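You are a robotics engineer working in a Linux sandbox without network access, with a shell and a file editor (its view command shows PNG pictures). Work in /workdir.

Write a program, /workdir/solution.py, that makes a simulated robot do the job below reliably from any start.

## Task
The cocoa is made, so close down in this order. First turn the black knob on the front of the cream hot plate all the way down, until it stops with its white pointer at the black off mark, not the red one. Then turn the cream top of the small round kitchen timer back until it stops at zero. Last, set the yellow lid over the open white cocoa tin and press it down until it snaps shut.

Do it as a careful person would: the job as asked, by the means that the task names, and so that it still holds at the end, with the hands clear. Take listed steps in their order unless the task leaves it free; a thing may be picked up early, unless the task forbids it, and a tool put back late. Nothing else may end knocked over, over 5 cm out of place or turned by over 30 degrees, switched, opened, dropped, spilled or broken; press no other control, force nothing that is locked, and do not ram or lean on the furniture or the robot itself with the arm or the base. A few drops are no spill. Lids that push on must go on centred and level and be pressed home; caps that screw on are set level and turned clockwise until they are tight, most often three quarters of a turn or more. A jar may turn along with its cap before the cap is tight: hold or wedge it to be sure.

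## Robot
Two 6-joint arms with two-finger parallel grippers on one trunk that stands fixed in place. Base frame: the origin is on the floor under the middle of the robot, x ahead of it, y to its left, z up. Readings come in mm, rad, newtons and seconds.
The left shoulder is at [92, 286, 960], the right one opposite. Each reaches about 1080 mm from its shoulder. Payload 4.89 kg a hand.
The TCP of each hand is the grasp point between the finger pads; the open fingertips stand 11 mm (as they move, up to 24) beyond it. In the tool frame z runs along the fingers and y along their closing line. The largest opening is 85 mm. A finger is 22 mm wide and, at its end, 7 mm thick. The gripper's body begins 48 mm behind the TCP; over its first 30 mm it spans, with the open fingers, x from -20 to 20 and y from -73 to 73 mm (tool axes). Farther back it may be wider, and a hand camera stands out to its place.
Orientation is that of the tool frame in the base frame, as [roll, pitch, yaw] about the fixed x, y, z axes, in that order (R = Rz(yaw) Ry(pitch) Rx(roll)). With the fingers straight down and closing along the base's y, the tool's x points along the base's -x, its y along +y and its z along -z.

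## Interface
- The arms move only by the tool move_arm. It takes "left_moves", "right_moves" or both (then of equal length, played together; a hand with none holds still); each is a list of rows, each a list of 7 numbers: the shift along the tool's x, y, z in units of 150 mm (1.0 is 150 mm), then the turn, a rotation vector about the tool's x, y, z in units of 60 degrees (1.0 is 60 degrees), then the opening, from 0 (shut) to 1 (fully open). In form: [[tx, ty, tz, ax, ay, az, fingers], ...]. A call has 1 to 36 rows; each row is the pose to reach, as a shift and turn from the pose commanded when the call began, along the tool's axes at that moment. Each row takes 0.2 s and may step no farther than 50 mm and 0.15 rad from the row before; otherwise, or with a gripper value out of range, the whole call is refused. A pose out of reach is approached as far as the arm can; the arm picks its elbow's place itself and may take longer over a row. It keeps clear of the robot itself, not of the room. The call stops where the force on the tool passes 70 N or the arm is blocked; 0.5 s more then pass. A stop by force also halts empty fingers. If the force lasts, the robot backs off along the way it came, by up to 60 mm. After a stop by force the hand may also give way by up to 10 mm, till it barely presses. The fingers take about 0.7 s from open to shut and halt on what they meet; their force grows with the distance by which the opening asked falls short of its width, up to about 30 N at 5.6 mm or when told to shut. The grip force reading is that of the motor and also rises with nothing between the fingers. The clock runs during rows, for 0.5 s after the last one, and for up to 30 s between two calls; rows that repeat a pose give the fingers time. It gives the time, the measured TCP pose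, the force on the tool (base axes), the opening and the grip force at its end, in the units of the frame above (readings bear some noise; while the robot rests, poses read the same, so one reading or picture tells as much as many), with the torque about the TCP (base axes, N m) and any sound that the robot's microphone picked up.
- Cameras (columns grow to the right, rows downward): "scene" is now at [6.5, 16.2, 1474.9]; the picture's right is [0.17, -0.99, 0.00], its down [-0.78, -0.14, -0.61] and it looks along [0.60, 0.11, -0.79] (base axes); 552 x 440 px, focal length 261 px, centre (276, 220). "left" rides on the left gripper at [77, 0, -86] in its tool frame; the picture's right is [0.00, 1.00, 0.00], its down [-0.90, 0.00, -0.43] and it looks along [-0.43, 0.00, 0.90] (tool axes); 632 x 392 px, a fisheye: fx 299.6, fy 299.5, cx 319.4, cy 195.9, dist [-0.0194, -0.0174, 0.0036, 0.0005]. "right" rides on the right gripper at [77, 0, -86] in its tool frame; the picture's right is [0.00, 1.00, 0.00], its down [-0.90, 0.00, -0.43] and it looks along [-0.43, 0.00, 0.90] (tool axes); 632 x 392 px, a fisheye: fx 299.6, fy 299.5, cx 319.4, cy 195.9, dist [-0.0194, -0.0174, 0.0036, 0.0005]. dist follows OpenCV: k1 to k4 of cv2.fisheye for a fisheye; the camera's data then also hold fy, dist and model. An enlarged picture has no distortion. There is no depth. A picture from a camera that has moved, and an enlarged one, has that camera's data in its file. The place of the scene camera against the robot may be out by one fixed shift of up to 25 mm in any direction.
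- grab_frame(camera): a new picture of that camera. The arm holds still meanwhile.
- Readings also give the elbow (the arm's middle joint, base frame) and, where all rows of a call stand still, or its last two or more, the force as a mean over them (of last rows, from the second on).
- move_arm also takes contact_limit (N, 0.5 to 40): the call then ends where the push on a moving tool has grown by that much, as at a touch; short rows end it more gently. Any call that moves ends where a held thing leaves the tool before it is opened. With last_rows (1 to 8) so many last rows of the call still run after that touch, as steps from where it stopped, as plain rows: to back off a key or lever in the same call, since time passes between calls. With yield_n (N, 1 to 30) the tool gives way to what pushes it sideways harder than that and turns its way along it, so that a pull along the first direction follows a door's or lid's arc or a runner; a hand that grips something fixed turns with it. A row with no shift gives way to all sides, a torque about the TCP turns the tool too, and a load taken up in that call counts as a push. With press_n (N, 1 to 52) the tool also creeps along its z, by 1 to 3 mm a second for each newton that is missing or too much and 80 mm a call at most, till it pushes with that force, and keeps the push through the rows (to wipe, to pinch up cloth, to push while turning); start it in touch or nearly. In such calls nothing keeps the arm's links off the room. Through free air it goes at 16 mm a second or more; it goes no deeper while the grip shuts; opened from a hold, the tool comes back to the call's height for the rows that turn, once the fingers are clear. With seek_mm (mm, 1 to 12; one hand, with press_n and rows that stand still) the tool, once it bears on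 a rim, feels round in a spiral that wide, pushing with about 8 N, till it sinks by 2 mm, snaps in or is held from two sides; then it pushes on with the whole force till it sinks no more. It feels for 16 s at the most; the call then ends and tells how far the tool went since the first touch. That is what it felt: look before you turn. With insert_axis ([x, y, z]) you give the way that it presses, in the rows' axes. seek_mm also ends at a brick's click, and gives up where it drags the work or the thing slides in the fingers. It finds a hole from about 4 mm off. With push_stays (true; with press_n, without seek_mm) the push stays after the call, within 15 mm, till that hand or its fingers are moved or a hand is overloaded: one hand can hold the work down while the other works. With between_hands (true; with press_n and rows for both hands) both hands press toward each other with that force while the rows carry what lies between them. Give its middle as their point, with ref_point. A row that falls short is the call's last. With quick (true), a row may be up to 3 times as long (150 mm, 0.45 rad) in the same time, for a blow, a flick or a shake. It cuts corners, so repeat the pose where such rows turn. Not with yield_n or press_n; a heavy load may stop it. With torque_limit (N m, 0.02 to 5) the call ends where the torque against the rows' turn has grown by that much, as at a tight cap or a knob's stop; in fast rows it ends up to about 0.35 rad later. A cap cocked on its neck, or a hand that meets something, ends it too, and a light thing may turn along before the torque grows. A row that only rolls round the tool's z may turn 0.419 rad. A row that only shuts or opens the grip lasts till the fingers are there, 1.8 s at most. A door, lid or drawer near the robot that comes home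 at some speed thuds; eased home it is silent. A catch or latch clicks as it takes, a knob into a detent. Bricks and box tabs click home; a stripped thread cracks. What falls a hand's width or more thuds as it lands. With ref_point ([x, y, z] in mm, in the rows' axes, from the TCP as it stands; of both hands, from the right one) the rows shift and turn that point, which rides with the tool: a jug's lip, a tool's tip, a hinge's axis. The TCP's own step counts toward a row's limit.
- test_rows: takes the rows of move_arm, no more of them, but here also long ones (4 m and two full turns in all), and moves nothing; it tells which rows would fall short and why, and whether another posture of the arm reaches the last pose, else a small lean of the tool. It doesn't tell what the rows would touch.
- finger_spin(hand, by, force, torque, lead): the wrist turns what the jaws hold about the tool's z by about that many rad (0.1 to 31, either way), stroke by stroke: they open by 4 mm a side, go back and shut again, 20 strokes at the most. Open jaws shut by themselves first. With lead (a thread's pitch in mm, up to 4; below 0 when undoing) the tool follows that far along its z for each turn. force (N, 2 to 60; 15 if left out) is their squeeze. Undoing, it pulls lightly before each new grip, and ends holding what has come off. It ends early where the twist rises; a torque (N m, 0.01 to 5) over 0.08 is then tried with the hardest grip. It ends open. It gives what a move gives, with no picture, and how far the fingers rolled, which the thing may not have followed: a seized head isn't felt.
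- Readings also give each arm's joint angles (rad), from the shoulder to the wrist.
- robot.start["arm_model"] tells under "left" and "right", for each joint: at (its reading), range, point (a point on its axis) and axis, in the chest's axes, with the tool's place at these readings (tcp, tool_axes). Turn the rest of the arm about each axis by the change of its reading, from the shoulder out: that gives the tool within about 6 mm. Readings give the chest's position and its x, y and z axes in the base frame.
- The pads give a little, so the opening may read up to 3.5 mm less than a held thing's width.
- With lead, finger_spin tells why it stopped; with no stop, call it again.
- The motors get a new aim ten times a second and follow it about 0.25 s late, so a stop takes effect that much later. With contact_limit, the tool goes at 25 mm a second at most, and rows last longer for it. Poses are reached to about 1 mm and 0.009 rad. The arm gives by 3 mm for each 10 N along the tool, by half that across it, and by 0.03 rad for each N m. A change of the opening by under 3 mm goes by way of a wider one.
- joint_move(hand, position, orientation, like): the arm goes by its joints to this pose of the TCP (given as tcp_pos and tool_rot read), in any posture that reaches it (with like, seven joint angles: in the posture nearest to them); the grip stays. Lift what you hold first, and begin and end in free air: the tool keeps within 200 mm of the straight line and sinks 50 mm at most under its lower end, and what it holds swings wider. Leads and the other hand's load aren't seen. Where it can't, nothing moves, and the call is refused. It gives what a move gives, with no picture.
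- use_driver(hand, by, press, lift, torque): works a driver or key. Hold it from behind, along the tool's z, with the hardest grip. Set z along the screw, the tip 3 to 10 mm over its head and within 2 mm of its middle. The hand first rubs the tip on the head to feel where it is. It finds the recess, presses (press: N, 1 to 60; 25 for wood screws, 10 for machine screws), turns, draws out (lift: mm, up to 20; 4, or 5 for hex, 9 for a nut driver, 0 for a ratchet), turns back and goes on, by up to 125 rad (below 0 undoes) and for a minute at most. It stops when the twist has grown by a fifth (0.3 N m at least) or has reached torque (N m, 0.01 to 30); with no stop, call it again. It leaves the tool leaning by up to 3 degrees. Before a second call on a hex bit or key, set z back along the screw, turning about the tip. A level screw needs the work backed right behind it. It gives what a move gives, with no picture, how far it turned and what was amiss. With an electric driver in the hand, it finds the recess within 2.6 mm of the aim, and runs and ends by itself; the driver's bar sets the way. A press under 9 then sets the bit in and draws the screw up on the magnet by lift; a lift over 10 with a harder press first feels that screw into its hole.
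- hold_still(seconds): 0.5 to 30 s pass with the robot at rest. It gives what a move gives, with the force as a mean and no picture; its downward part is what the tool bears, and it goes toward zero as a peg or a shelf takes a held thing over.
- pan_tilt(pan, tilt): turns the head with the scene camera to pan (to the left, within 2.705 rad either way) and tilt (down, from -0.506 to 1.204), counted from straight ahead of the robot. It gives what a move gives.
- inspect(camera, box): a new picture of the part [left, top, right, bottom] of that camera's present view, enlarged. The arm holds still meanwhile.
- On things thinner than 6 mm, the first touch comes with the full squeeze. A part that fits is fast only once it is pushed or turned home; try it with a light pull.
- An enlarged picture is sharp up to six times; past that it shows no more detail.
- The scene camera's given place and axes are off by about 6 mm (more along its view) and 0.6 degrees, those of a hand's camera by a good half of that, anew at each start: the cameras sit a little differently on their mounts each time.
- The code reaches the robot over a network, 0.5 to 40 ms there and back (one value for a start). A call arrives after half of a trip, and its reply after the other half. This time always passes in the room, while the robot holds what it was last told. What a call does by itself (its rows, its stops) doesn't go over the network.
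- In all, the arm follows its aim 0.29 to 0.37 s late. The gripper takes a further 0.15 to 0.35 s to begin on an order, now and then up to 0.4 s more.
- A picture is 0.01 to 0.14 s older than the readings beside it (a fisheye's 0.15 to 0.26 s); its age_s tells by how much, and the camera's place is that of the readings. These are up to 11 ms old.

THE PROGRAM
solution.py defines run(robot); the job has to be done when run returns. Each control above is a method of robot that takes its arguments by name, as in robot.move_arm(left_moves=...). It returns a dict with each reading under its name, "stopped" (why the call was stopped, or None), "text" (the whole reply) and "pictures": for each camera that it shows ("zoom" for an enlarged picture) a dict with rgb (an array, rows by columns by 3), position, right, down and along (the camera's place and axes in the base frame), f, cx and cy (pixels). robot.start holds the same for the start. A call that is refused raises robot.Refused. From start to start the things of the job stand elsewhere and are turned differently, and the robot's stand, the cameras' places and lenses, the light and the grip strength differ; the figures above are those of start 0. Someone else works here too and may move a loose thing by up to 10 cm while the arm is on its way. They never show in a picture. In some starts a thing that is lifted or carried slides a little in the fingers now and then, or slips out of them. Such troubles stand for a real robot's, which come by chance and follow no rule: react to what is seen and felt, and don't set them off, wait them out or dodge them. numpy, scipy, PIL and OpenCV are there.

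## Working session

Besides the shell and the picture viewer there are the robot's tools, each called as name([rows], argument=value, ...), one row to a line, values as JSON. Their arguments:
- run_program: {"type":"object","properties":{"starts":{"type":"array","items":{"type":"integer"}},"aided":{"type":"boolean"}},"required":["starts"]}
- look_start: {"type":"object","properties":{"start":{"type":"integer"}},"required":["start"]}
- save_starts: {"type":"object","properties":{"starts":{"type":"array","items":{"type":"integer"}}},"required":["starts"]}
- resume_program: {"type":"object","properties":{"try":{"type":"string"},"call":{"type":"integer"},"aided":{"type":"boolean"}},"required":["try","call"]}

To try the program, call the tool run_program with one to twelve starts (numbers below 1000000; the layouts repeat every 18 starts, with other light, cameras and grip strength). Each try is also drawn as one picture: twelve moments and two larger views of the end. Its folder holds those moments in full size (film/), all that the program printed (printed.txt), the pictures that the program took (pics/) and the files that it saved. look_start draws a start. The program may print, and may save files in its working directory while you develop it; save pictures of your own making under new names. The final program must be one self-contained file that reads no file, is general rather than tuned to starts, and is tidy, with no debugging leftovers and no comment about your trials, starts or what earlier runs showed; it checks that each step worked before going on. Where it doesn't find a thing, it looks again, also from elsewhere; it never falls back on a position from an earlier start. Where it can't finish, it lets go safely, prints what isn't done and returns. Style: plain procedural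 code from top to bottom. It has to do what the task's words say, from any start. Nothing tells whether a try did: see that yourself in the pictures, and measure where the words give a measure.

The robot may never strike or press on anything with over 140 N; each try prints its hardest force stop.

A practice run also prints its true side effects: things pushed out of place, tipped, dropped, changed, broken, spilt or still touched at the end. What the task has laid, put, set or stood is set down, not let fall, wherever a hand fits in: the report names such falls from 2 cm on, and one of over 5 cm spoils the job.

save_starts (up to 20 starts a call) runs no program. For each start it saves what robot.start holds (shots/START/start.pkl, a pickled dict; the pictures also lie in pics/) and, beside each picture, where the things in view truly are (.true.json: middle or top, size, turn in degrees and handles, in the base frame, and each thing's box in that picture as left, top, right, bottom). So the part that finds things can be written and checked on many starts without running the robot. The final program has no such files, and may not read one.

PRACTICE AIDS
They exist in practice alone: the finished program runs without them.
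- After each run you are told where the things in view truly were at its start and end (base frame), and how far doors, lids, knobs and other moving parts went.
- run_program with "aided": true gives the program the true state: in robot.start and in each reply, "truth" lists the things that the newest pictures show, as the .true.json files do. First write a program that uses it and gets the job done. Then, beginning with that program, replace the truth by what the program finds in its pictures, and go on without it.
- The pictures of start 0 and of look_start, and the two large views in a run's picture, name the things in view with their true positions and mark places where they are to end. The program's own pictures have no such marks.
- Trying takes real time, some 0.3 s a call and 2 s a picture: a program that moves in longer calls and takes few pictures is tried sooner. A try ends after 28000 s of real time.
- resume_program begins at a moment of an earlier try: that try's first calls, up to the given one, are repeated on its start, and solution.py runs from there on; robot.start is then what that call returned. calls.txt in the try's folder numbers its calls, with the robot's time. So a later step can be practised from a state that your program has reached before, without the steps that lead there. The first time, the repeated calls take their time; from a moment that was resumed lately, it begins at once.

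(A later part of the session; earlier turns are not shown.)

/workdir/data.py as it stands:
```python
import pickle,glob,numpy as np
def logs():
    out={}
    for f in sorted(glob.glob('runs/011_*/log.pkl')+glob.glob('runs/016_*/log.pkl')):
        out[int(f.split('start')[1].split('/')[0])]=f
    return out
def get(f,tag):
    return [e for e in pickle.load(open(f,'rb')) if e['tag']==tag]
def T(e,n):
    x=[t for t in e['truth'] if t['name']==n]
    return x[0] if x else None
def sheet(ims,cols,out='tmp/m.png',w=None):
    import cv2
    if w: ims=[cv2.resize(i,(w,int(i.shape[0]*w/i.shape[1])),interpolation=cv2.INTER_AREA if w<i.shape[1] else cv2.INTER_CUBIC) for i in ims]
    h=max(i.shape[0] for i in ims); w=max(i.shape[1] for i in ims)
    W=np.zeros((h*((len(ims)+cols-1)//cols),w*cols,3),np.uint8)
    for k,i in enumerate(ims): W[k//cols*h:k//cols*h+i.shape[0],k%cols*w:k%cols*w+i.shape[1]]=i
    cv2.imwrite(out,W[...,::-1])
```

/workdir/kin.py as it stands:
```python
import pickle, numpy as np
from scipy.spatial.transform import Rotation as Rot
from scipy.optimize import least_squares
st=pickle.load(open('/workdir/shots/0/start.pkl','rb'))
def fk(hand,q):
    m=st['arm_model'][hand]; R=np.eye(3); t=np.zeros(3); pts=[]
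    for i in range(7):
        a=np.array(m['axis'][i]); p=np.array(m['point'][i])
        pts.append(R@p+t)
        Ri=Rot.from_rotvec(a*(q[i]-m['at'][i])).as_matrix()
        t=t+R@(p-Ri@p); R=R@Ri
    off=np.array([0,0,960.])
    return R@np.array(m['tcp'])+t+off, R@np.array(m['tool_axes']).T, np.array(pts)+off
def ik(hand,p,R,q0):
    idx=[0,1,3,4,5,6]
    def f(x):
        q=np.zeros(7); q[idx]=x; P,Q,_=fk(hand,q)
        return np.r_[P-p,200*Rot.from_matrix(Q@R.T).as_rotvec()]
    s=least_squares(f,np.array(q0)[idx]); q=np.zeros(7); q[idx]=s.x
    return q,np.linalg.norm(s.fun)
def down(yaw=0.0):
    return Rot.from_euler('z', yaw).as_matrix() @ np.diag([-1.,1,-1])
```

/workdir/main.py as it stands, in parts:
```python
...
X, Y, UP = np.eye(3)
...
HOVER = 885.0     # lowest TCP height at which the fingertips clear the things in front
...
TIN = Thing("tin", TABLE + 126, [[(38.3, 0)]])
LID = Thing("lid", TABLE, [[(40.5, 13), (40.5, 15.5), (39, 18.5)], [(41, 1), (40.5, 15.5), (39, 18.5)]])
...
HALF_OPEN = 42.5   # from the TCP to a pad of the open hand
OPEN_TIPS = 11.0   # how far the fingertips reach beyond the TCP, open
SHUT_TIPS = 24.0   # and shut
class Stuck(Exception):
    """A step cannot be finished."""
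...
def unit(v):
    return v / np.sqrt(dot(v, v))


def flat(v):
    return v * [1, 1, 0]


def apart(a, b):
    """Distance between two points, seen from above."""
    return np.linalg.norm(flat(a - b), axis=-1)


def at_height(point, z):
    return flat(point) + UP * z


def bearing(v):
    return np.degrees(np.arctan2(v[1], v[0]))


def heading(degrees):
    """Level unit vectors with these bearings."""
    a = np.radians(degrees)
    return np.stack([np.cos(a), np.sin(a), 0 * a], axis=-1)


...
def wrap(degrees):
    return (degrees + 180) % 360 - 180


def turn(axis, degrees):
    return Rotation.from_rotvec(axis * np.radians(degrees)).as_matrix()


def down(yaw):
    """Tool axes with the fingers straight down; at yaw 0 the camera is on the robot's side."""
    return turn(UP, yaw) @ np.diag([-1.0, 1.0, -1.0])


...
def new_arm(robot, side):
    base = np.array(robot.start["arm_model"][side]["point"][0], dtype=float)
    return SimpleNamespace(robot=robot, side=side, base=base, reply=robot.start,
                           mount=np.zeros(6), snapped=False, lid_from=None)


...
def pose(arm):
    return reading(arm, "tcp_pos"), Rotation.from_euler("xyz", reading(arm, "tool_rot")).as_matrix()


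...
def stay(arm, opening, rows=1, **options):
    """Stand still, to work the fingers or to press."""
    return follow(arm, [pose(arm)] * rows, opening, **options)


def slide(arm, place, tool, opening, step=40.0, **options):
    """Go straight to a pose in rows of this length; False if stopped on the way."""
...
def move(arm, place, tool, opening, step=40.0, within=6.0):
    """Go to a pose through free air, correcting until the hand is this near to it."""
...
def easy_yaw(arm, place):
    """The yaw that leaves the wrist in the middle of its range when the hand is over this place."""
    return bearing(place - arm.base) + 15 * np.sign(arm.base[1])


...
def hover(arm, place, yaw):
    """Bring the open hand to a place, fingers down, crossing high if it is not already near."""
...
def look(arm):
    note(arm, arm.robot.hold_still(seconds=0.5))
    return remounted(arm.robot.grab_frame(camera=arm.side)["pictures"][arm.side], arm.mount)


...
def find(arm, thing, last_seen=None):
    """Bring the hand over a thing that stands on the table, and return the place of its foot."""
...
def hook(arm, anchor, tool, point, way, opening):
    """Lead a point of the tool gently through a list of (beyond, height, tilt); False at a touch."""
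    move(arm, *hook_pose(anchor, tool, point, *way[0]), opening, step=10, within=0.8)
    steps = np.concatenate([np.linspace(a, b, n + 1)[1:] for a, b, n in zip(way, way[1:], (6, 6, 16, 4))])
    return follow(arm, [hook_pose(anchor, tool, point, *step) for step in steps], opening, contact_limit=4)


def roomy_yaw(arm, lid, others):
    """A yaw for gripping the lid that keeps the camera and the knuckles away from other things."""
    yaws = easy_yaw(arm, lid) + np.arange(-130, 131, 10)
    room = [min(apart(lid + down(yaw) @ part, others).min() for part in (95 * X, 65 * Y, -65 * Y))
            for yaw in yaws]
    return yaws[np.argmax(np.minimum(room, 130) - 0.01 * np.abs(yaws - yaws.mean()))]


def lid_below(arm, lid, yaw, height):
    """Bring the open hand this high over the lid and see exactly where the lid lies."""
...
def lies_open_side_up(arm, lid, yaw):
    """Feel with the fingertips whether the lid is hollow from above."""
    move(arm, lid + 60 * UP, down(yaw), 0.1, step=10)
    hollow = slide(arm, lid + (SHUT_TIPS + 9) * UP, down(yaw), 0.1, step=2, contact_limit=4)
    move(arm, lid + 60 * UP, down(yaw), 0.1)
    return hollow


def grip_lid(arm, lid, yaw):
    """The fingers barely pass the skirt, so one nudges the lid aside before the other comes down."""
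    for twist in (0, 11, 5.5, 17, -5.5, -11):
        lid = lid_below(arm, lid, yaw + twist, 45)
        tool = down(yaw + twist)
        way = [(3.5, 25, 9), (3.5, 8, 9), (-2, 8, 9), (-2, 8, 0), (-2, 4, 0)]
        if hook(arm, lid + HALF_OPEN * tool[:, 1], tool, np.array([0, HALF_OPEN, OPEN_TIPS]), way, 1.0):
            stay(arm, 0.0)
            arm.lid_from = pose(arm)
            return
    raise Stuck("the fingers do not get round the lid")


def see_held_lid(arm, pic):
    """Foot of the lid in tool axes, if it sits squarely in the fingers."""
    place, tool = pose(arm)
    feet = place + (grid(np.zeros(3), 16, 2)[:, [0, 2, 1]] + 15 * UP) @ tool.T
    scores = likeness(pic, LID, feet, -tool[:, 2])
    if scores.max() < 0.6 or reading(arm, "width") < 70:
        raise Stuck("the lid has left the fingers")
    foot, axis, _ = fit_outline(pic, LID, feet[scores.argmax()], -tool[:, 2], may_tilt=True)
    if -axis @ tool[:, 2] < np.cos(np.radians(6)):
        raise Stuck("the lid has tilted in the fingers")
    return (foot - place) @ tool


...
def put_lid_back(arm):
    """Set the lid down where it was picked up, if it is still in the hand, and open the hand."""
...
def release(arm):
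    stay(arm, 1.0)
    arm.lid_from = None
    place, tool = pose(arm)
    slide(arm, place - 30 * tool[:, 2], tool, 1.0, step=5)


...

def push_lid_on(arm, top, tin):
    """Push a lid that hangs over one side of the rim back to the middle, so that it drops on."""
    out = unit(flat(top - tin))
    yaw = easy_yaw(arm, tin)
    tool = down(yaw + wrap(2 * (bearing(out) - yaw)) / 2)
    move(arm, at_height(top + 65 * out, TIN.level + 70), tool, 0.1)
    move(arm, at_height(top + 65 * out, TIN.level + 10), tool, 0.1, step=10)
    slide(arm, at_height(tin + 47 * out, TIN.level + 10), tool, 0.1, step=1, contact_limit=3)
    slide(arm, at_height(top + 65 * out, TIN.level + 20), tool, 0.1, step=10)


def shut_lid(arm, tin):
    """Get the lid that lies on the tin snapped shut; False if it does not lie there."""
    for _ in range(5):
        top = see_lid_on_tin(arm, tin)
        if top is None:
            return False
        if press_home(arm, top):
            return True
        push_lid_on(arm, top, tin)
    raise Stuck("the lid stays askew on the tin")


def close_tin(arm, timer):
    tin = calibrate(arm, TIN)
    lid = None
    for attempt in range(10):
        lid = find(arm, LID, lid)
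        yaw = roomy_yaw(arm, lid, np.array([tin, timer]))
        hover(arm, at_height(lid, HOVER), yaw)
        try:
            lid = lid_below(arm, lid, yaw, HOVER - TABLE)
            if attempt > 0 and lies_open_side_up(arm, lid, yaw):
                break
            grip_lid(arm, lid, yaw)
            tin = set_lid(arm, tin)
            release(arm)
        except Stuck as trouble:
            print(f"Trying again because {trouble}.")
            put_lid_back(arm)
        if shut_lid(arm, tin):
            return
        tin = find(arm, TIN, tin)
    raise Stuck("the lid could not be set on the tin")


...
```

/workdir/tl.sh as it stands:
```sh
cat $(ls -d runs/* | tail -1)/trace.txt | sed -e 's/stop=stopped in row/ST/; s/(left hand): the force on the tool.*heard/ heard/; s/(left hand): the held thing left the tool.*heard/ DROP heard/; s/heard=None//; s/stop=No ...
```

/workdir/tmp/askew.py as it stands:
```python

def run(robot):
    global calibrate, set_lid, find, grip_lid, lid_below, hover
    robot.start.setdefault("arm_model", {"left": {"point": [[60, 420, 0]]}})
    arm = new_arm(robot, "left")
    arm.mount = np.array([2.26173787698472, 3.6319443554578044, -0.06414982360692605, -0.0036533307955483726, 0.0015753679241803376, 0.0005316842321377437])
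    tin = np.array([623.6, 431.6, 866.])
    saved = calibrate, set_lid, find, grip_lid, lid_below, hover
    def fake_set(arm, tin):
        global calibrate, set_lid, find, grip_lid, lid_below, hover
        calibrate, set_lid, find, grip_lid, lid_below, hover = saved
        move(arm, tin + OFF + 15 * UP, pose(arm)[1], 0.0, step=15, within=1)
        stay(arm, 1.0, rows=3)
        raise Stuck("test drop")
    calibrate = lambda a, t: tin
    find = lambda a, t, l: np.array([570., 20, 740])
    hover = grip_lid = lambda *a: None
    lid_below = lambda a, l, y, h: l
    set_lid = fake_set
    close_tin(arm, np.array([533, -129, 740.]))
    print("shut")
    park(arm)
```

```bash
cd /workdir && bash tl.sh
```

```text
 296 put_lid_back(L) -> None
 297 see_lid_on_tin(L,[623.6 431.6 866. ]) -> [620.6 435.2 876.7]
 304 n=19 open=0.20 {'cl': 4} -> tcp [620.6 435.4 907.2] miss [-0. 0.2 20.2] F [-0.8 0.2 1.7] M [-5. -1. 0.] w 16.7 g 0.0 ST 11 
 307 n=8 open=0.20 {'press_n': 25} -> tcp [621.9 433.6 904.2] miss [ 1.3 -1.8 -3. ] F [-0.4 -3.7 24.4] M [-46. 17. -3.] w 18.7 g 2.2 
 308 press_home(L,[620.6 435.2 876.7]) -> False
 318 n=23 open=0.10 {'cl': 3} -> tcp [593.1 468.9 875.5] miss [-0.4 1.2 -0.5] F [-0.5 0.5 0.2] M [ 3. -5. 0.] w 7.4 g 0.1 
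 320 push_lid_on(L,[620.6 435.2 876.7],[623.6 431.6 866. ]) -> None
 325 see_lid_on_tin(L,[623.6 431.6 866. ]) -> [624. 434.7 881.3]
 330 n=19 open=0.20 {'cl': 4} -> tcp [623. 434.9 905.7] miss [-1. 0.2 18.7] F [-0.2 -0.6 1.2] M [-3. 0. 0.] w 16.5 g 0.0 ST 12 
 332 n=8 open=0.20 {'press_n': 25} -> tcp [623.9 433.1 903. ] miss [ 0.9 -1.8 -2.7] F [-0.5 -5.2 24.4] M [-40. 19. -3.] w 18.6 g 3.2 
 334 press_home(L,[624. 434.7 881.3]) -> False
 343 n=22 open=0.10 {'cl': 3} -> tcp [628.9 478.7 877.2] miss [-0.7 0.5 1.2] F [0.5 1. 0.5] M [ 2. -1. -2.] w 9.1 g 0.2 
 344 push_lid_on(L,[624. 434.7 881.3],[623.6 431.6 866. ]) -> None
 350 see_lid_on_tin(L,[623.6 431.6 866. ]) -> [624.5 433.2 881.6]
 356 n=18 open=0.20 {'cl': 4} -> tcp [625.8 433.7 905.6] miss [ 1.3 0.5 18.6] F [-0.5 0.7 1.2] M [ 0. -1. 0.] w 16.8 g 0.1 ST 12 
 358 n=8 open=0.20 {'press_n': 25} -> tcp [626.3 431.6 901.4] miss [ 0.5 -2.1 -4.2] F [ 1.1 -5. 23.4] M [-39. 9. 7.] w 19.0 g 3.9 
 360 press_home(L,[624.5 433.2 881.6]) -> False
 368 n=20 open=0.10 {'cl': 3} -> tcp [648.5 471.9 877.2] miss [ 0.8 -0. 1.2] F [ 0.8 0.8 -0.5] M [ 0. -2. -3.] w 8.1 g 0.2 
 370 push_lid_on(L,[624.5 433.2 881.6],[623.6 431.6 866. ]) -> None
 374 see_lid_on_tin(L,[623.6 431.6 866. ]) -> [623.9 430.2 879.6]
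 380 n=19 open=0.20 {'cl': 4} -> tcp [623.8 428.2 904.2] miss [-0.1 -2. 17.2] F [0.7 0.1 1.6] M [-3. -2. 5.] w 16.9 g 0.1 ST 12 
 382 n=8 open=0.20 {'press_n': 25} -> tcp [624.2 427.4 902.3] miss [ 0.4 -0.8 -1.9] F [ 0.4 -4. 24.9] M [-43. 21. 4.] w 18.3 g 2.6 
 384 press_home(L,[623.9 430.2 879.6]) -> False
 394 n=21 open=0.10 {'cl': 3} -> tcp [634.2 386.5 876.2] miss [0.6 0.8 0.2] F [ 0.4 -0.5 0. ] M [0. 0. 0.] w 7.7 g 0.0 
 395 push_lid_on(L,[623.9 430.2 879.6],[623.6 431.6 866. ]) -> None
 401 see_lid_on_tin(L,[623.6 431.6 866. ]) -> [622.1 433.6 879.8]
 407 n=19 open=0.20 {'cl': 4} -> tcp [622.9 432.7 904.4] miss [ 0.8 -0.9 17.4] F [ 0.5 -0.1 1.4] M [-1. -1. -1.] w 17.2 g 0.5 ST 13 
 409 n=8 open=0.20 {'press_n': 25} -> tcp [623.6 430.8 901.7] miss [ 0.7 -1.9 -2.7] F [ 0.1 -5.7 24.7] M [-43. 17. 5.] w 19.8 g 3.8 
 411 press_home(L,[622.1 433.6 879.8]) -> False
 420 n=21 open=0.10 {'cl': 3} -> tcp [595.9 470.7 876.6] miss [0.3 1.3 0.6] F [-0.7 1.1 0.2] M [ 1. -5. 1.] w 7.9 g 0.4 
 422 push_lid_on(L,[622.1 433.6 879.8],[623.6 431.6 866. ]) -> None
```

```bash
cd /workdir && tail -1 runs/033_start62/calls.txt; tail -1 runs/032_start62/calls.txt; python - <<'E'
s=open('main.py').read()
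i=s.index("def push_lid_on"); j=s.index("def shut_lid")
s=s[:i]+'''def push_lid_on(arm, top, tin):
    """Push an overhanging lid against the rim, then stroke its raised side down over the rim."""
    out = unit(flat(top - tin))
    yaw = easy_yaw(arm, tin)
    tool = down(yaw + wrap(2 * (bearing(out) - yaw)) / 2)
    move(arm, at_height(top + 65 * out, TIN.level + 70), tool, 0.1)
    move(arm, at_height(top + 65 * out, TIN.level + 10), tool, 0.1, step=10)
    slide(arm, tin + 50 * out + 10 * UP, tool, 0.1, step=1, contact_limit=3)
    slide(arm, tin + 60 * out + 65 * UP, tool, 0.1, step=10)
    move(arm, tin - 22 * out + 65 * UP, tool, 0.1)
    slide(arm, tin - 22 * out + 25 * UP, tool, 0.1, step=2, contact_limit=3)
    slide(arm, pose(arm)[0] - 8 * out, tool, 0.1, step=0.4, press_n=6)
    slide(arm, pose(arm)[0] + 30 * UP, tool, 0.1, step=10)


'''+s[j:]
open('main.py','w').write(s)
E
cat > tmp/askew2.py <<'E'

def run(robot):
    robot.start.setdefault("arm_model", {"left": {"point": [[60, 420, 0]]}})
    arm = new_arm(robot, "left")
    arm.mount = np.array([2.26173787698472, 3.6319443554578044, -0.06414982360692605, -0.0036533307955483726, 0.0015753679241803376, 0.0005316842321377437])
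    tin = np.array([623.6, 431.6, 866.])
    print(shut_lid(arm, tin))
E
(cat main.py tail.py tmp/askew.py; echo "OFF=np.array([0,3,5.])") > solution.py
```

```text
266 421.5 s move_arm
224 323.2 s move_arm
```

resume_program(try="028_start62", call=194)

```text
start 62: the program ran to its end; ended at 347 s after 33 calls; force stops 0; side effects: none; picture: runs/034_start62/film.png
truly, at the start (base frame, mm): dial middle [533.0, -128.0, 788.0], turned to 89.3 degrees (shut 0.0, open 355.0); cocoa tin middle [624.0, 431.0, 803.0], turned -142.0 degrees; kitchen timer middle [533.0, -128.0, 757.0], turned 114.0 degrees; frother whisk middle [725.0, -180.0, 753.0], turned to -0.0 degrees (shut 0.0, open 360.0); frother switch middle [725.0, -60.0, 769.0], slid to 0.0 (shut 0.0, open 8.0); lid middle [570.0, 20.0, 749.0], turned -90.0 degrees; battery milk frother middle [725.0, -49.0, 753.0], turned -90.0 degrees; steel measuring spoon middle [737.0, 167.0, 743.0], turned 75.0 degrees
truly, at the end (base frame, mm): dial middle [533.0, -129.0, 788.0], turned to 0.0 degrees (shut 0.0, open 355.0); cocoa tin middle [625.0, 429.0, 803.0], turned -142.0 degrees; lid middle [625.0, 429.0, 860.0], turned -17.0 degrees
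truly, parts that move: dial turns from 0 (shut) to 355 (open) degrees: 89.3 at the start, 0 to 89.3 on the way, 0 at the end; frother whisk turns from 0 (shut) to 360 (open) degrees: -0 at the start, -0 to -0 on the way, -0 at the end; frother switch slides from 0 (shut) to 8 (open) mm: 0 at the start, 0 to 0 on the way, 0 at the end; moka pot lid turns from 0 (shut) to 112 (open) degrees: -0 at the start, -0 to -0 on the way, -0 at the end
Trying again because test drop.
shut
```

```bash
cd /workdir && bash tl.sh
```

```text
 296 put_lid_back(L) -> None
 297 see_lid_on_tin(L,[623.6 431.6 866. ]) -> [620.6 435.2 876.7]
 304 n=19 open=0.20 {'cl': 4} -> tcp [620.7 434.8 907.4] miss [ 0.1 -0.4 20.4] F [-0.8 0.1 1.7] M [-5. -1. 0.] w 16.7 g 0.0 ST 11 
 307 n=8 open=0.20 {'press_n': 25} -> tcp [621.6 434. 904.7] miss [ 0.9 -0.8 -2.7] F [-0.3 -2.6 24.1] M [-46. 16. -2.] w 17.9 g 1.5 
 308 press_home(L,[620.6 435.2 876.7]) -> False
 318 n=20 open=0.10 {'cl': 3} -> tcp [591.5 470.1 875.6] miss [-0. 0.1 -0.4] F [-0.9 0.2 0.7] M [ 1. -1. -1.] w 7.7 g 0.1 
 325 n=20 open=0.10 {'cl': 3} -> tcp [638.3 415. 903.5] miss [ 0.6 0.3 12.5] F [0.2 0. 0.6] M [-1. -1. 2.] w 7.7 g 0.2 ST 16 
 329 n=20 open=0.10 {'press_n': 6} -> tcp [642.7 409.3 899.1] miss [-0.7 0.4 -4.4] F [0. 1.2 5.5] M [ 5. 7. -1.] w 8.1 g 0.7 
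 331 push_lid_on(L,[620.6 435.2 876.7],[623.6 431.6 866. ]) -> None
 334 see_lid_on_tin(L,[623.6 431.6 866. ]) -> [624.9 429.1 877. ]
 339 n=18 open=0.20 {'cl': 4} -> tcp [625.3 429.1 900. ] miss [ 0.4 0. 13. ] F [ 1.2 -0.3 0.8] M [ 0. 0. -2.] w 17.4 g 0.1 ST 14 
 342 n=8 open=0.20 {'press_n': 25} -> tcp [625.7 429.1 892.8] miss [ 0.4 0. -7.2] F [-5.3 -1.1 27.7] M [-3. 26. 0.] w 18.0 g 1.3 heard=snap
 344 press_home(L,[624.9 429.1 877. ]) -> True
```

```bash
cd /workdir && (cat main.py tail.py tmp/askew.py; echo "OFF=np.array([-4,-4,10.])") > solution.py
```

```text
(no output)
```

resume_program(try="028_start62", call=194)

```text
start 62: the program ran to its end; ended at 348 s after 34 calls; force stops 0; side effects: none; picture: runs/035_start62/film.png
truly, at the start (base frame, mm): dial middle [533.0, -128.0, 788.0], turned to 89.3 degrees (shut 0.0, open 355.0); cocoa tin middle [624.0, 431.0, 803.0], turned -142.0 degrees; kitchen timer middle [533.0, -128.0, 757.0], turned 114.0 degrees; frother whisk middle [725.0, -180.0, 753.0], turned to -0.0 degrees (shut 0.0, open 360.0); frother switch middle [725.0, -60.0, 769.0], slid to 0.0 (shut 0.0, open 8.0); lid middle [570.0, 20.0, 749.0], turned -90.0 degrees; battery milk frother middle [725.0, -49.0, 753.0], turned -90.0 degrees; steel measuring spoon middle [737.0, 167.0, 743.0], turned 75.0 degrees
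truly, at the end (base frame, mm): dial middle [533.0, -129.0, 788.0], turned to 0.0 degrees (shut 0.0, open 355.0); cocoa tin middle [626.0, 432.0, 803.0], turned -143.0 degrees; lid middle [626.0, 432.0, 860.0], turned -17.0 degrees
truly, parts that move: dial turns from 0 (shut) to 355 (open) degrees: 89.3 at the start, 0 to 89.3 on the way, 0 at the end; frother whisk turns from 0 (shut) to 360 (open) degrees: -0 at the start, -0 to -0 on the way, -0 at the end; frother switch slides from 0 (shut) to 8 (open) mm: 0 at the start, 0 to 0 on the way, 0 at the end; moka pot lid turns from 0 (shut) to 112 (open) degrees: -0 at the start, -0 to -0 on the way, -0 at the end
Trying again because test drop.
shut
```

```bash
cd /workdir && bash tl.sh | grep -v "n=" ; (cat main.py tail.py tmp/askew.py; echo "OFF=np.array([8,3,15.])") > solution.py
```

```text
 295 put_lid_back(L) -> None
 297 see_lid_on_tin(L,[623.6 431.6 866. ]) -> [614. 424. 880.3]
 306 press_home(L,[614. 424. 880.3]) -> False
 330 push_lid_on(L,[614. 424. 880.3],[623.6 431.6 866. ]) -> None
 333 see_lid_on_tin(L,[623.6 431.6 866. ]) -> [625.2 433.5 874.3]
 346 press_home(L,[625.2 433.5 874.3]) -> True
```

resume_program(try="028_start62", call=194)

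```text
start 62: the program ran to its end; ended at 344 s after 32 calls; force stops 0; side effects: none; picture: runs/036_start62/film.png
truly, at the start (base frame, mm): dial middle [533.0, -128.0, 788.0], turned to 89.3 degrees (shut 0.0, open 355.0); cocoa tin middle [624.0, 431.0, 803.0], turned -142.0 degrees; kitchen timer middle [533.0, -128.0, 757.0], turned 114.0 degrees; frother whisk middle [725.0, -180.0, 753.0], turned to -0.0 degrees (shut 0.0, open 360.0); frother switch middle [725.0, -60.0, 769.0], slid to 0.0 (shut 0.0, open 8.0); lid middle [570.0, 20.0, 749.0], turned -90.0 degrees; battery milk frother middle [725.0, -49.0, 753.0], turned -90.0 degrees; steel measuring spoon middle [737.0, 167.0, 743.0], turned 75.0 degrees
truly, at the end (base frame, mm): dial middle [533.0, -129.0, 788.0], turned to 0.0 degrees (shut 0.0, open 355.0); cocoa tin middle [616.0, 427.0, 803.0], turned -142.0 degrees; lid middle [616.0, 427.0, 860.0], turned -17.0 degrees
truly, parts that move: dial turns from 0 (shut) to 355 (open) degrees: 89.3 at the start, 0 to 89.3 on the way, 0 at the end; frother whisk turns from 0 (shut) to 360 (open) degrees: -0 at the start, -0 to -0 on the way, -0 at the end; frother switch slides from 0 (shut) to 8 (open) mm: 0 at the start, 0 to 0 on the way, 0 at the end; moka pot lid turns from 0 (shut) to 112 (open) degrees: -0 at the start, -0 to -0 on the way, -0 at the end
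Trying again because test drop.
shut
```

```bash
cd /workdir && bash tl.sh | grep -v "n="
```

```text
 295 put_lid_back(L) -> None
 297 see_lid_on_tin(L,[623.6 431.6 866. ]) -> [630.9 435.5 883.4]
 306 press_home(L,[630.9 435.5 883.4]) -> False
 327 push_lid_on(L,[630.9 435.5 883.4],[623.6 431.6 866. ]) -> None
 330 see_lid_on_tin(L,[623.6 431.6 866. ]) -> [614.5 427.7 871.7]
 341 press_home(L,[614.5 427.7 871.7]) -> True
```

```bash
cd /workdir && python - <<'E'
s=open('main.py').read()
def rep(a,b,n=1):
    global s
    assert s.count(a)==n,(a,s.count(a))
    s=s.replace(a,b)
rep('''def down(yaw):
    """Tool axes with the fingers straight down; at yaw 0 the camera is on the robot's side."""
    return turn(UP, yaw) @ np.diag([-1.0, 1.0, -1.0])
''','''def down(yaw, lean=0):
    """Tool axes with the fingers down, leaning away from the camera; at yaw 0 that is on the robot's side."""
    return turn(UP, yaw) @ turn(Y, lean) @ np.diag([-1.0, 1.0, -1.0])
''')
i=s.index("def grip_lid"); j=s.index("def see_held_lid")
s=s[:i]+'''def grip_lid(arm, lid, yaw, lean=0):
    """The fingers barely pass the skirt, so one nudges the lid aside before the other comes down."""
    for twist in (0, 11, 5.5, 17, -5.5, -11):
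        lid = lid_below(arm, lid, yaw + twist, 45)
        tool = down(yaw + twist, lean)
        tip = HALF_OPEN * Y - tool[2] * (np.abs(tool[2]) @ [HALF_FINGER, 0, OPEN_TIPS])
        way = [(3.5, 25, 9), (3.5, 8, 9), (-2, 8, 9), (-2, 8, 0), (-2, 4, 0)]
        if hook(arm, lid + HALF_OPEN * tool[:, 1], tool, tip, way, 1.0):
            stay(arm, 0.0)
            arm.lid_from = pose(arm)
            return
    raise Stuck("the fingers do not get round the lid")


def turn_lid_over(arm, lid, others):
    """Grip the lid from low at one side, roll it past upright, and ease it down on its edge."""
    ahead = easy_yaw(arm, lid)
    side = max((-90, 90), key=lambda s: apart(lid + 170 * heading(ahead + s), others).min())
    hover(arm, at_height(lid, HOVER), ahead + side)
    grip_lid(arm, lid, ahead + side, lean=66)
    place, tool = pose(arm)
    move(arm, at_height(place, HOVER - 20), tool, 0.0, step=25)
    for roll in (90, 180):
        move(arm, at_height(place, HOVER - 20), tool @ turn(UP, roll * np.sign(side)), 0.0)
    tool = down(bearing(tool[:, 1]) + 90, -54)
    move(arm, lid + 65 * UP, tool, 0.0, step=15)
    slide(arm, lid + 30 * UP, tool, 0.0, step=3, contact_limit=3)
    release(arm)
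    slide(arm, pose(arm)[0] - 90 * tool[:, 2], tool, 1.0, step=8)


'''+s[j:]
rep('''OPEN_TIPS = 11.0 ''','''HALF_FINGER = 11.0  # half the width of a finger
OPEN_TIPS = 11.0 ''')
rep('''            if attempt > 0 and lies_open_side_up(arm, lid, yaw):
                break
''','''            if attempt > 0 and lies_open_side_up(arm, lid, yaw):
                turn_lid_over(arm, lid, others)
                continue
''')
rep('''        yaw = roomy_yaw(arm, lid, np.array([tin, timer]))
''','''        others = np.array([tin, timer])
        yaw = roomy_yaw(arm, lid, others)
''')
open('main.py','w').write(s)
E
cat > tmp/flip.py <<'E'

def run(robot):
    robot.start.setdefault("arm_model", {"left": {"point": [[60, 420, 0]]}})
    arm = new_arm(robot, "left")
    arm.mount = np.array([2.26173787698472, 3.6319443554578044, -0.06414982360692605, -0.0036533307955483726, 0.0015753679241803376, 0.0005316842321377437])
    others = np.array([[623.6, 431.6, 866.], [533, -129, 740]])
    lid = find(arm, LID, np.array([453, 489, 740.]))
    for k in range(N):
        try:
            turn_lid_over(arm, lid, others)
        except Stuck as e:
            print(e); put_lid_back(arm)
        lid = find(arm, LID, lid)
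        yaw = roomy_yaw(arm, lid, others)
        hover(arm, at_height(lid, HOVER), yaw)
        print(lid, lies_open_side_up(arm, lid, yaw))
E
(cat main.py tail.py tmp/flip.py; echo "N=1") > solution.py
python - <<'E'
from main import *
import kin
np.set_printoptions(precision=2,suppress=True,linewidth=200)
base=np.array([60,420,0.])
for lid in ([452,488,740.],[570,20,740.],[400,200,740.],[680,200,740.]):
  lid=np.array(lid); ahead=bearing(lid-base)+15
  for side in (-90,90):
    q=np.array([-0.23,0.209,0,1.557,1.765,1.571,-0.23]); tool=down(ahead+side,66)
    seq=[(lid+145*UP,down(ahead)),(lid+145*UP,down(ahead+side)),(lid+40*UP,down(ahead+side,33)),(lid+18*UP,tool),(lid+125*UP,tool@turn(UP,90*np.sign(side))),(lid+125*UP,tool@turn(UP,180)),(lid+40*UP,down(bearing(tool[:,1])+90,-54))]
    out=[]
    for p,R in seq:
        q,e=kin.ik('left',p,R,q); pts=kin.fk('left',q)[2]; out.append((q.copy(),e,pts[4][2]-740))
    print(lid,side,'|',' | '.join(f"{o[0][4:]} e{o[1]:.0f} h{o[2]:.0f}" for o in out[3:]))
E
```

```text
[452. 488. 740.] -90 | [ 2.01  2.55 -0.72] e0 h185 | [1.75 2.55 0.85] e0 h292 | [1.75 2.55 2.42] e0 h292 | [2.24 2.42 2.17] e0 h228
[452. 488. 740.] 90 | [1.98 0.75 0.5 ] e0 h197 | [ 1.63  0.75 -1.07] e0 h303 | [ 1.63  0.75 -2.64] e0 h303 | [ 2.16  0.83 -2.41] e0 h243
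[570.  20. 740.] -90 | [ 1.63  2.59 -0.81] e0 h180 | [1.46 2.59 0.77] e0 h287 | [1.46 2.59 2.34] e0 h287 | [1.88 2.44 2.11] e0 h224
[570.  20. 740.] 90 | [1.98 0.51 0.92] e0 h172 | [ 1.78  0.51 -0.65] e0 h279 | [ 1.78  0.51 -2.22] e0 h279 | [ 2.17  0.67 -2.  ] e0 h216
[400. 200. 740.] -90 | [ 2.01  2.55 -0.73] e0 h185 | [1.74 2.55 0.84] e0 h292 | [1.74 2.55 2.41] e0 h292 | [2.23 2.42 2.17] e0 h228
[400. 200. 740.] 90 | [1.98 0.74 0.51] e0 h196 | [ 1.64  0.74 -1.06] e0 h303 | [ 1.64  0.74 -2.63] e0 h303 | [ 2.16  0.82 -2.4 ] e0 h242
[680. 200. 740.] -90 | [ 1.61  2.59 -0.81] e0 h180 | [1.45 2.59 0.76] e0 h287 | [1.45 2.59 2.33] e0 h287 | [1.86 2.44 2.11] e0 h224
[680. 200. 740.] 90 | [1.98 0.51 0.93] e0 h171 | [ 1.78  0.51 -0.64] e0 h278 | [ 1.78  0.51 -2.21] e0 h278 | [ 2.17  0.67 -1.98] e0 h215
```

resume_program(try="032_start62", call=224)

```text
start 62: the program ran to its end; ended at 379 s after 29 calls; force stops 0; side effects: none; picture: runs/037_start62/film.png
truly, at the start (base frame, mm): dial middle [533.0, -128.0, 788.0], turned to 89.3 degrees (shut 0.0, open 355.0); cocoa tin middle [624.0, 431.0, 803.0], turned -142.0 degrees; kitchen timer middle [533.0, -128.0, 757.0], turned 114.0 degrees; frother whisk middle [725.0, -180.0, 753.0], turned to -0.0 degrees (shut 0.0, open 360.0); frother switch middle [725.0, -60.0, 769.0], slid to 0.0 (shut 0.0, open 8.0); lid middle [570.0, 20.0, 749.0], turned -90.0 degrees; battery milk frother middle [725.0, -49.0, 753.0], turned -90.0 degrees; steel measuring spoon middle [737.0, 167.0, 743.0], turned 75.0 degrees
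truly, at the end (base frame, mm): dial middle [533.0, -129.0, 788.0], turned to 0.0 degrees (shut 0.0, open 355.0); cocoa tin middle [624.0, 431.0, 803.0], turned -142.0 degrees; lid middle [444.0, 500.0, 749.0], turned 75.0 degrees; steel measuring spoon middle [737.0, 167.0, 743.0], turned 75.0 degrees
truly, parts that move: dial turns from 0 (shut) to 355 (open) degrees: 89.3 at the start, 0 to 89.3 on the way, 0 at the end; frother whisk turns from 0 (shut) to 360 (open) degrees: -0 at the start, -0 to -0 on the way, -0 at the end; frother switch slides from 0 (shut) to 8 (open) mm: 0 at the start, 0 to 0 on the way, 0 at the end; moka pot lid turns from 0 (shut) to 112 (open) degrees: -0 at the start, -0 to -0 on the way, -0 at the end
[444.4 500.7 740. ] False
```

```bash
cd /workdir && bash tl.sh; ls runs | tail -1
```

```text
 327 see(pic,lid,[453. 489. 740.]) -> [453.2 488.6 740. ]
 327 find(L,lid,[453. 489. 740.]) -> [453.2 488.6 740. ]
 333 see(pic,lid,[453.2 488.6 740. ],12) -> [452. 490.3 740. ]
 344 n=32 open=1.00 {'cl': 4} -> tcp [454.5 491.6 758.4] miss [ 0.7 0.5 -0.1] F [0. 0.5 0.4] M [-2. 0. 0.] w 85.3 g 0.0 
 346 grip_lid(L,[453.2 488.6 740. ],114.9) -> None
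 358 n=12 open=0.00 {'cl': 3} -> tcp [453.3 489.4 778.8] miss [0.1 0.8 8.8] F [-0.3 0.4 0.1] M [ 1. 1. -4.] w 85.3 g 22.1 ST 11 
 365 turn_lid_over(L,[453.2 488.6 740. ],[[ 623.6 431.6 866. ]
 [ 533. -129. 740. ]]) -> None
 371 see(pic,lid,[453.2 488.6 740. ]) -> [444.4 500.7 740. ]
 371 find(L,lid,[453.2 488.6 740. ]) -> [444.4 500.7 740. ]
 378 n=13 open=0.10 {'cl': 4} -> tcp [444.5 499.4 782.2] miss [ 0.1 -1.3 9.2] F [ 0.4 -0.1 0.2] M [2. 2. 1.] w 8.8 g 0.0 ST 10 
 379 lies_open_side_up(L,[444.4 500.7 740. ],26.8) -> False
037_start62
```

View /workdir/runs/037_start62/film.png

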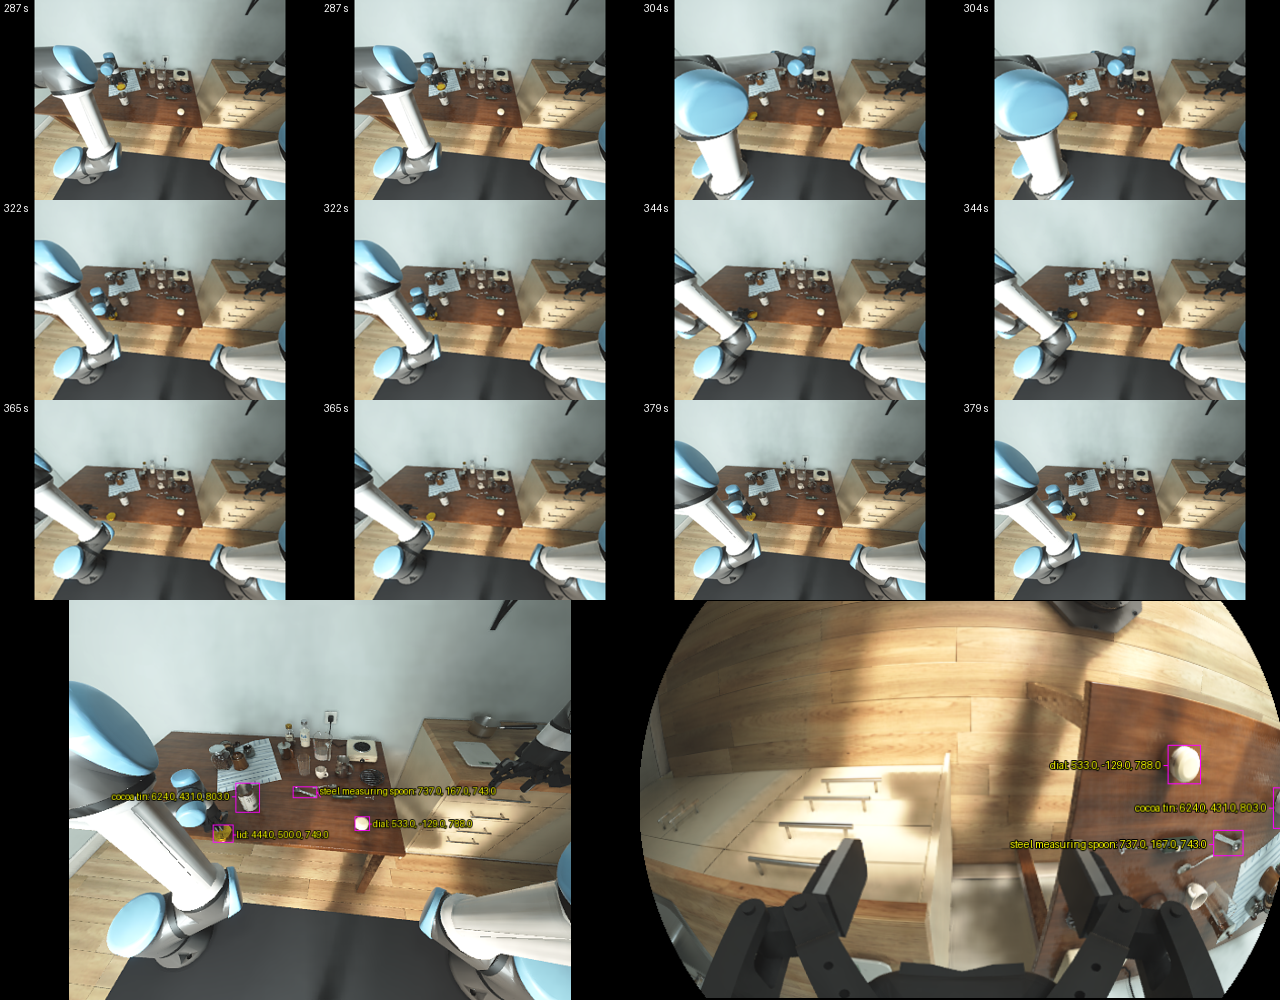

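```bash
cd /workdir && (cat main.py tail.py tmp/flip.py; echo "N=6") > solution.py
```

```text
(no output)
```

resume_program(try="032_start62", call=224)

```text
start 62: the program crashed; ended at 438 s after 63 calls; force stops 0; side effects: cocoa tin/cap on the floor; picture: runs/038_start62/film.png
truly, at the start (base frame, mm): dial middle [533.0, -128.0, 788.0], turned to 89.3 degrees (shut 0.0, open 355.0); cocoa tin middle [624.0, 431.0, 803.0], turned -142.0 degrees; kitchen timer middle [533.0, -128.0, 757.0], turned 114.0 degrees; frother whisk middle [725.0, -180.0, 753.0], turned to -0.0 degrees (shut 0.0, open 360.0); frother switch middle [725.0, -60.0, 769.0], slid to 0.0 (shut 0.0, open 8.0); lid middle [570.0, 20.0, 749.0], turned -90.0 degrees; battery milk frother middle [725.0, -49.0, 753.0], turned -90.0 degrees; steel measuring spoon middle [737.0, 167.0, 743.0], turned 75.0 degrees
truly, at the end (base frame, mm): dial middle [533.0, -129.0, 788.0], turned to 0.0 degrees (shut 0.0, open 355.0); cocoa tin middle [624.0, 431.0, 803.0], turned -142.0 degrees; steel measuring spoon middle [737.0, 167.0, 743.0], turned 75.0 degrees; frother switch middle [725.0, -60.0, 769.0], slid to 0.0 (shut 0.0, open 8.0); teaspoon middle [795.0, 60.0, 747.0], turned -80.0 degrees; battery milk frother middle [725.0, -49.0, 753.0], turned -90.0 degrees
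truly, parts that move: dial turns from 0 (shut) to 355 (open) degrees: 89.3 at the start, 0 to 89.3 on the way, 0 at the end; frother whisk turns from 0 (shut) to 360 (open) degrees: -0 at the start, -0 to -0 on the way, -0 at the end; frother switch slides from 0 (shut) to 8 (open) mm: 0 at the start, 0 to 0 on the way, 0 at the end; hot plate dial turns from -170 (shut) to 0 (open) degrees: -170 at the start, -170 to -170 on the way, -170 at the end
[445.6 507.4 740. ] False
Traceback (most recent call last):
  File "solution.py", line 916, in run
    lid = find(arm, LID, lid)
  File "solution.py", line 886, in g
    r = f(*a, **k)
  File "solution.py", line 422, in find
    raise Stuck(f"the {thing.name} is nowhere to be seen")
<run_path>.Stuck: the lid is nowhere to be seen
```

```bash
cd /workdir && bash tl.sh | grep "n=32\|n=12 open=0.00\|DROP\|heard"
```

```text
 344 n=32 open=1.00 {'cl': 4} -> tcp [454.4 491.6 758.2] miss [ 0.7 0.4 -0.3] F [-0.1 -0.5 -0.4] M [-1. 0. 0.] w 85.3 g 0.0 
 398 n=32 open=1.00 {'cl': 4} -> tcp [445.7 509.8 758.9] miss [-1.2 0.4 0.4] F [ 0.4 -0.1 -0.5] M [ 1. 3. -3.] w 85.3 g 0.1 
 413 n=12 open=0.00 {'cl': 3} -> tcp [445.6 507.9 776. ] miss [0. 0.5 6. ] F [-0.2 0.4 0.2] M [-2. -3. 1.] w 83.9 g 21.6 ST 12 
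 414 n=1 open=1.00 {} -> tcp [445.6 507.9 776. ] miss [0. 0. 0.] F [-0.9 0.6 0. ] M [-2. -5. -3.] w 85.3 g 0.1 heard=thud, thud, thud
```

```bash
cd /workdir && bash tl.sh | head -30; ls runs/038_start62/film; python - <<'E'
from data import sheet
import glob, cv2
fs=sorted(glob.glob('runs/038_start62/film/*.png'))
print([cv2.imread(f).shape for f in fs[:1]])
E
```

```text
 327 see(pic,lid,[453. 489. 740.]) -> [453.3 488.4 740. ]
 327 find(L,lid,[453. 489. 740.]) -> [453.3 488.4 740. ]
 333 see(pic,lid,[453.3 488.4 740. ],12) -> [451.9 490.3 740. ]
 344 n=32 open=1.00 {'cl': 4} -> tcp [454.4 491.6 758.2] miss [ 0.7 0.4 -0.3] F [-0.1 -0.5 -0.4] M [-1. 0. 0.] w 85.3 g 0.0 
 346 grip_lid(L,[453.3 488.4 740. ],114.9) -> None
 358 n=13 open=0.00 {'cl': 3} -> tcp [453.8 488.9 778.7] miss [0.5 0.5 8.7] F [-0.3 -0.6 -0.2] M [4. 0. 0.] w 85.0 g 21.7 ST 12 
 365 turn_lid_over(L,[453.3 488.4 740. ],[[ 623.6 431.6 866. ]
 [ 533. -129. 740. ]]) -> None
 371 see(pic,lid,[453.3 488.4 740. ]) -> [445.6 507.4 740. ]
 371 find(L,lid,[453.3 488.4 740. ]) -> [445.6 507.4 740. ]
 378 n=14 open=0.10 {'cl': 4} -> tcp [445.4 506.1 782.1] miss [-0.2 -1.3 9.1] F [ 0.5 0.8 -0.8] M [1. 1. 3.] w 8.9 g 0.1 ST 11 
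 379 lies_open_side_up(L,[445.6 507.4 740. ],27.8) -> False
 387 see(pic,lid,[445.6 507.4 740. ],12) -> [445.2 508.4 740. ]
 398 n=32 open=1.00 {'cl': 4} -> tcp [445.7 509.8 758.9] miss [-1.2 0.4 0.4] F [ 0.4 -0.1 -0.5] M [ 1. 3. -3.] w 85.3 g 0.1 
 400 grip_lid(L,[445.6 507.4 740. ],117.8) -> None
 413 n=12 open=0.00 {'cl': 3} -> tcp [445.6 507.9 776. ] miss [0. 0.5 6. ] F [-0.2 0.4 0.2] M [-2. -3. 1.] w 83.9 g 21.6 ST 12 
 414 n=1 open=1.00 {} -> tcp [445.6 507.9 776. ] miss [0. 0. 0.] F [-0.9 0.6 0. ] M [-2. -5. -3.] w 85.3 g 0.1 heard=thud, thud, thud
 420 turn_lid_over(L,[445.6 507.4 740. ],[[ 623.6 431.6 866. ]
 [ 533. -129. 740. ]]) -> None
 426 see(pic,lid,[445.6 507.4 740. ]) -> None
00_322s.png
01_344s.png
02_344s.png
03_365s.png
04_386s.png
05_386s.png
06_409s.png
07_409s.png
08_429s.png
09_431s.png
10_431s.png
11_438s.png
[(400, 640, 3)]
```

```bash
cd /workdir && python - <<'E'
s=open('main.py').read()
i=s.index("def turn_lid_over"); j=s.index("def see_held_lid")
s=s[:i]+'''def turn_lid_over(arm, lid, others):
    """Grip the lid from low at one side, roll it past upright, and let it swivel down flat."""
    ahead = easy_yaw(arm, lid)
    side = max((-90, 90), key=lambda s: apart(lid + 170 * heading(ahead + s), others).min())
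    hover(arm, at_height(lid, HOVER), ahead + side)
    grip_lid(arm, lid, ahead + side, lean=66)
    place, tool = pose(arm)
    for roll in (0, side, 2 * side):
        move(arm, at_height(place, HOVER - 20), tool @ turn(UP, roll), 0.0, step=25)
    yaw = bearing(tool[:, 1]) + 90
    move(arm, lid + 60 * UP, down(yaw, -54), 0.0, step=15)
    slide(arm, lid + 30 * UP, down(yaw, -54), 0.0, step=3, contact_limit=3)
    slide(arm, lid + 18 * UP - 20 * heading(yaw), down(yaw, -34), 0.96, step=1.5)
    release(arm)


'''+s[j:]
open('main.py','w').write(s)
E
cat >> tmp/flip.py <<'E'

_slide = slide
def slide(arm, place, tool, opening, step=40.0, **o):
    if opening == 0.96:
        here, axes = pose(arm)
        spin = Rotation.from_matrix(tool @ axes.T).as_rotvec()
        for part in (0.2, 0.4, 0.6, 0.8, 1):
            r = _slide(arm, here + (place - here) * part, Rotation.from_rotvec(spin * part).as_matrix() @ axes, opening, step, quick=False)
            look(arm)
        return r
    return _slide(arm, place, tool, opening, step, **o)
E
(cat main.py tail.py tmp/flip.py; echo "N=1") > solution.py
```

```text
(no output)
```

resume_program(try="032_start62", call=224)

```text
start 62: the program ran to its end; ended at 402 s after 50 calls; force stops 0; side effects: none; picture: runs/039_start62/film.png
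truly, at the start (base frame, mm): dial middle [533.0, -128.0, 788.0], turned to 89.3 degrees (shut 0.0, open 355.0); cocoa tin middle [624.0, 431.0, 803.0], turned -142.0 degrees; kitchen timer middle [533.0, -128.0, 757.0], turned 114.0 degrees; frother whisk middle [725.0, -180.0, 753.0], turned to -0.0 degrees (shut 0.0, open 360.0); frother switch middle [725.0, -60.0, 769.0], slid to 0.0 (shut 0.0, open 8.0); lid middle [570.0, 20.0, 749.0], turned -90.0 degrees; battery milk frother middle [725.0, -49.0, 753.0], turned -90.0 degrees; steel measuring spoon middle [737.0, 167.0, 743.0], turned 75.0 degrees
truly, at the end (base frame, mm): dial middle [533.0, -129.0, 788.0], turned to 0.0 degrees (shut 0.0, open 355.0); cocoa tin middle [624.0, 431.0, 803.0], turned -142.0 degrees; lid middle [441.0, 507.0, 749.0], turned 92.0 degrees; steel measuring spoon middle [737.0, 167.0, 743.0], turned 75.0 degrees
truly, parts that move: dial turns from 0 (shut) to 355 (open) degrees: 89.3 at the start, 0 to 89.3 on the way, 0 at the end; frother whisk turns from 0 (shut) to 360 (open) degrees: -0 at the start, -0 to -0 on the way, -0 at the end; frother switch slides from 0 (shut) to 8 (open) mm: 0 at the start, 0 to 0 on the way, 0 at the end
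[441.  506.7 740. ] False
```

```bash
cd /workdir && bash tl.sh; python - <<'E'
from data import sheet
import glob, cv2
d=sorted(glob.glob('runs/*'))[-1]
fs=sorted(glob.glob(d+'/pics/*left.png'))[-6:]
sheet([cv2.imread(f)[...,::-1] for f in fs],3,w=400)
E
```

```text
 327 see(pic,lid,[453. 489. 740.]) -> [453.3 488.4 740. ]
 327 find(L,lid,[453. 489. 740.]) -> [453.3 488.4 740. ]
 333 see(pic,lid,[453.3 488.4 740. ],12) -> [452.1 490.2 740. ]
 343 n=32 open=1.00 {'cl': 4} -> tcp [452.2 489.9 767. ] miss [-1.7 -1.1 8.5] F [ 0.4 0.2 -0.2] M [ 2. 1. -3.] w 85.3 g 0.0 ST 19 
 346 see(pic,lid,[452.1 490.2 740. ],12) -> [453.6 490.9 740. ]
 357 n=32 open=1.00 {'cl': 4} -> tcp [455.2 492. 758.2] miss [-0. -0.1 -0.3] F [ 0.3 -0.9 0.6] M [-6. 4. 1.] w 85.3 g 0.0 
 358 grip_lid(L,[453.3 488.4 740. ],114.9) -> None
 371 n=10 open=0.00 {'cl': 3} -> tcp [453.8 488.2 777.6] miss [ 0.5 -0.2 7.6] F [0.5 0.4 0.3] M [2. 0. 1.] w 84.2 g 21.8 ST 10 
 372 n=4 open=0.96 {'quick': False} -> tcp [451.2 491.8 775.1] miss [-0.2 0.3 1.4] F [0.7 0.4 0.7] M [-2. -5. 2.] w 84.2 g 5.2 
 375 n=5 open=0.96 {'quick': False} -> tcp [449.2 495.2 770.4] miss [0.3 0.4 0.6] F [-0.4 1.6 2.5] M [-4. -3. 5.] w 84.2 g 5.2 
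 378 n=5 open=0.96 {'quick': False} -> tcp [446.8 497.2 765.3] miss [ 0.3 -0.9 -0.5] F [-0.2 0.6 1. ] M [-2. -2. 1.] w 84.2 g 4.5 
 380 n=5 open=0.96 {'quick': False} -> tcp [443.8 502.4 761.8] miss [-0.2 1. -0.1] F [-0.6 0. 0.5] M [ 0. 2. -2.] w 84.2 g 5.1 
 383 n=4 open=0.96 {'quick': False} -> tcp [442.4 504. 757.6] miss [ 0.8 -0.6 -0.4] F [-0.3 0. 0.1] M [-4. 0. 0.] w 84.2 g 4.8 
 387 turn_lid_over(L,[453.3 488.4 740. ],[[ 623.6 431.6 866. ]
 [ 533. -129. 740. ]]) -> None
 394 see(pic,lid,[453.3 488.4 740. ]) -> [441. 506.7 740. ]
 394 find(L,lid,[453.3 488.4 740. ]) -> [441. 506.7 740. ]
 401 n=16 open=0.10 {'cl': 4} -> tcp [441.3 505.8 782.2] miss [ 0.3 -0.9 9.2] F [-0.2 0.3 0.5] M [ 4. 1. -4.] w 9.5 g 0.1 ST 13 
 402 lies_open_side_up(L,[441. 506.7 740. ],27.8) -> False
```

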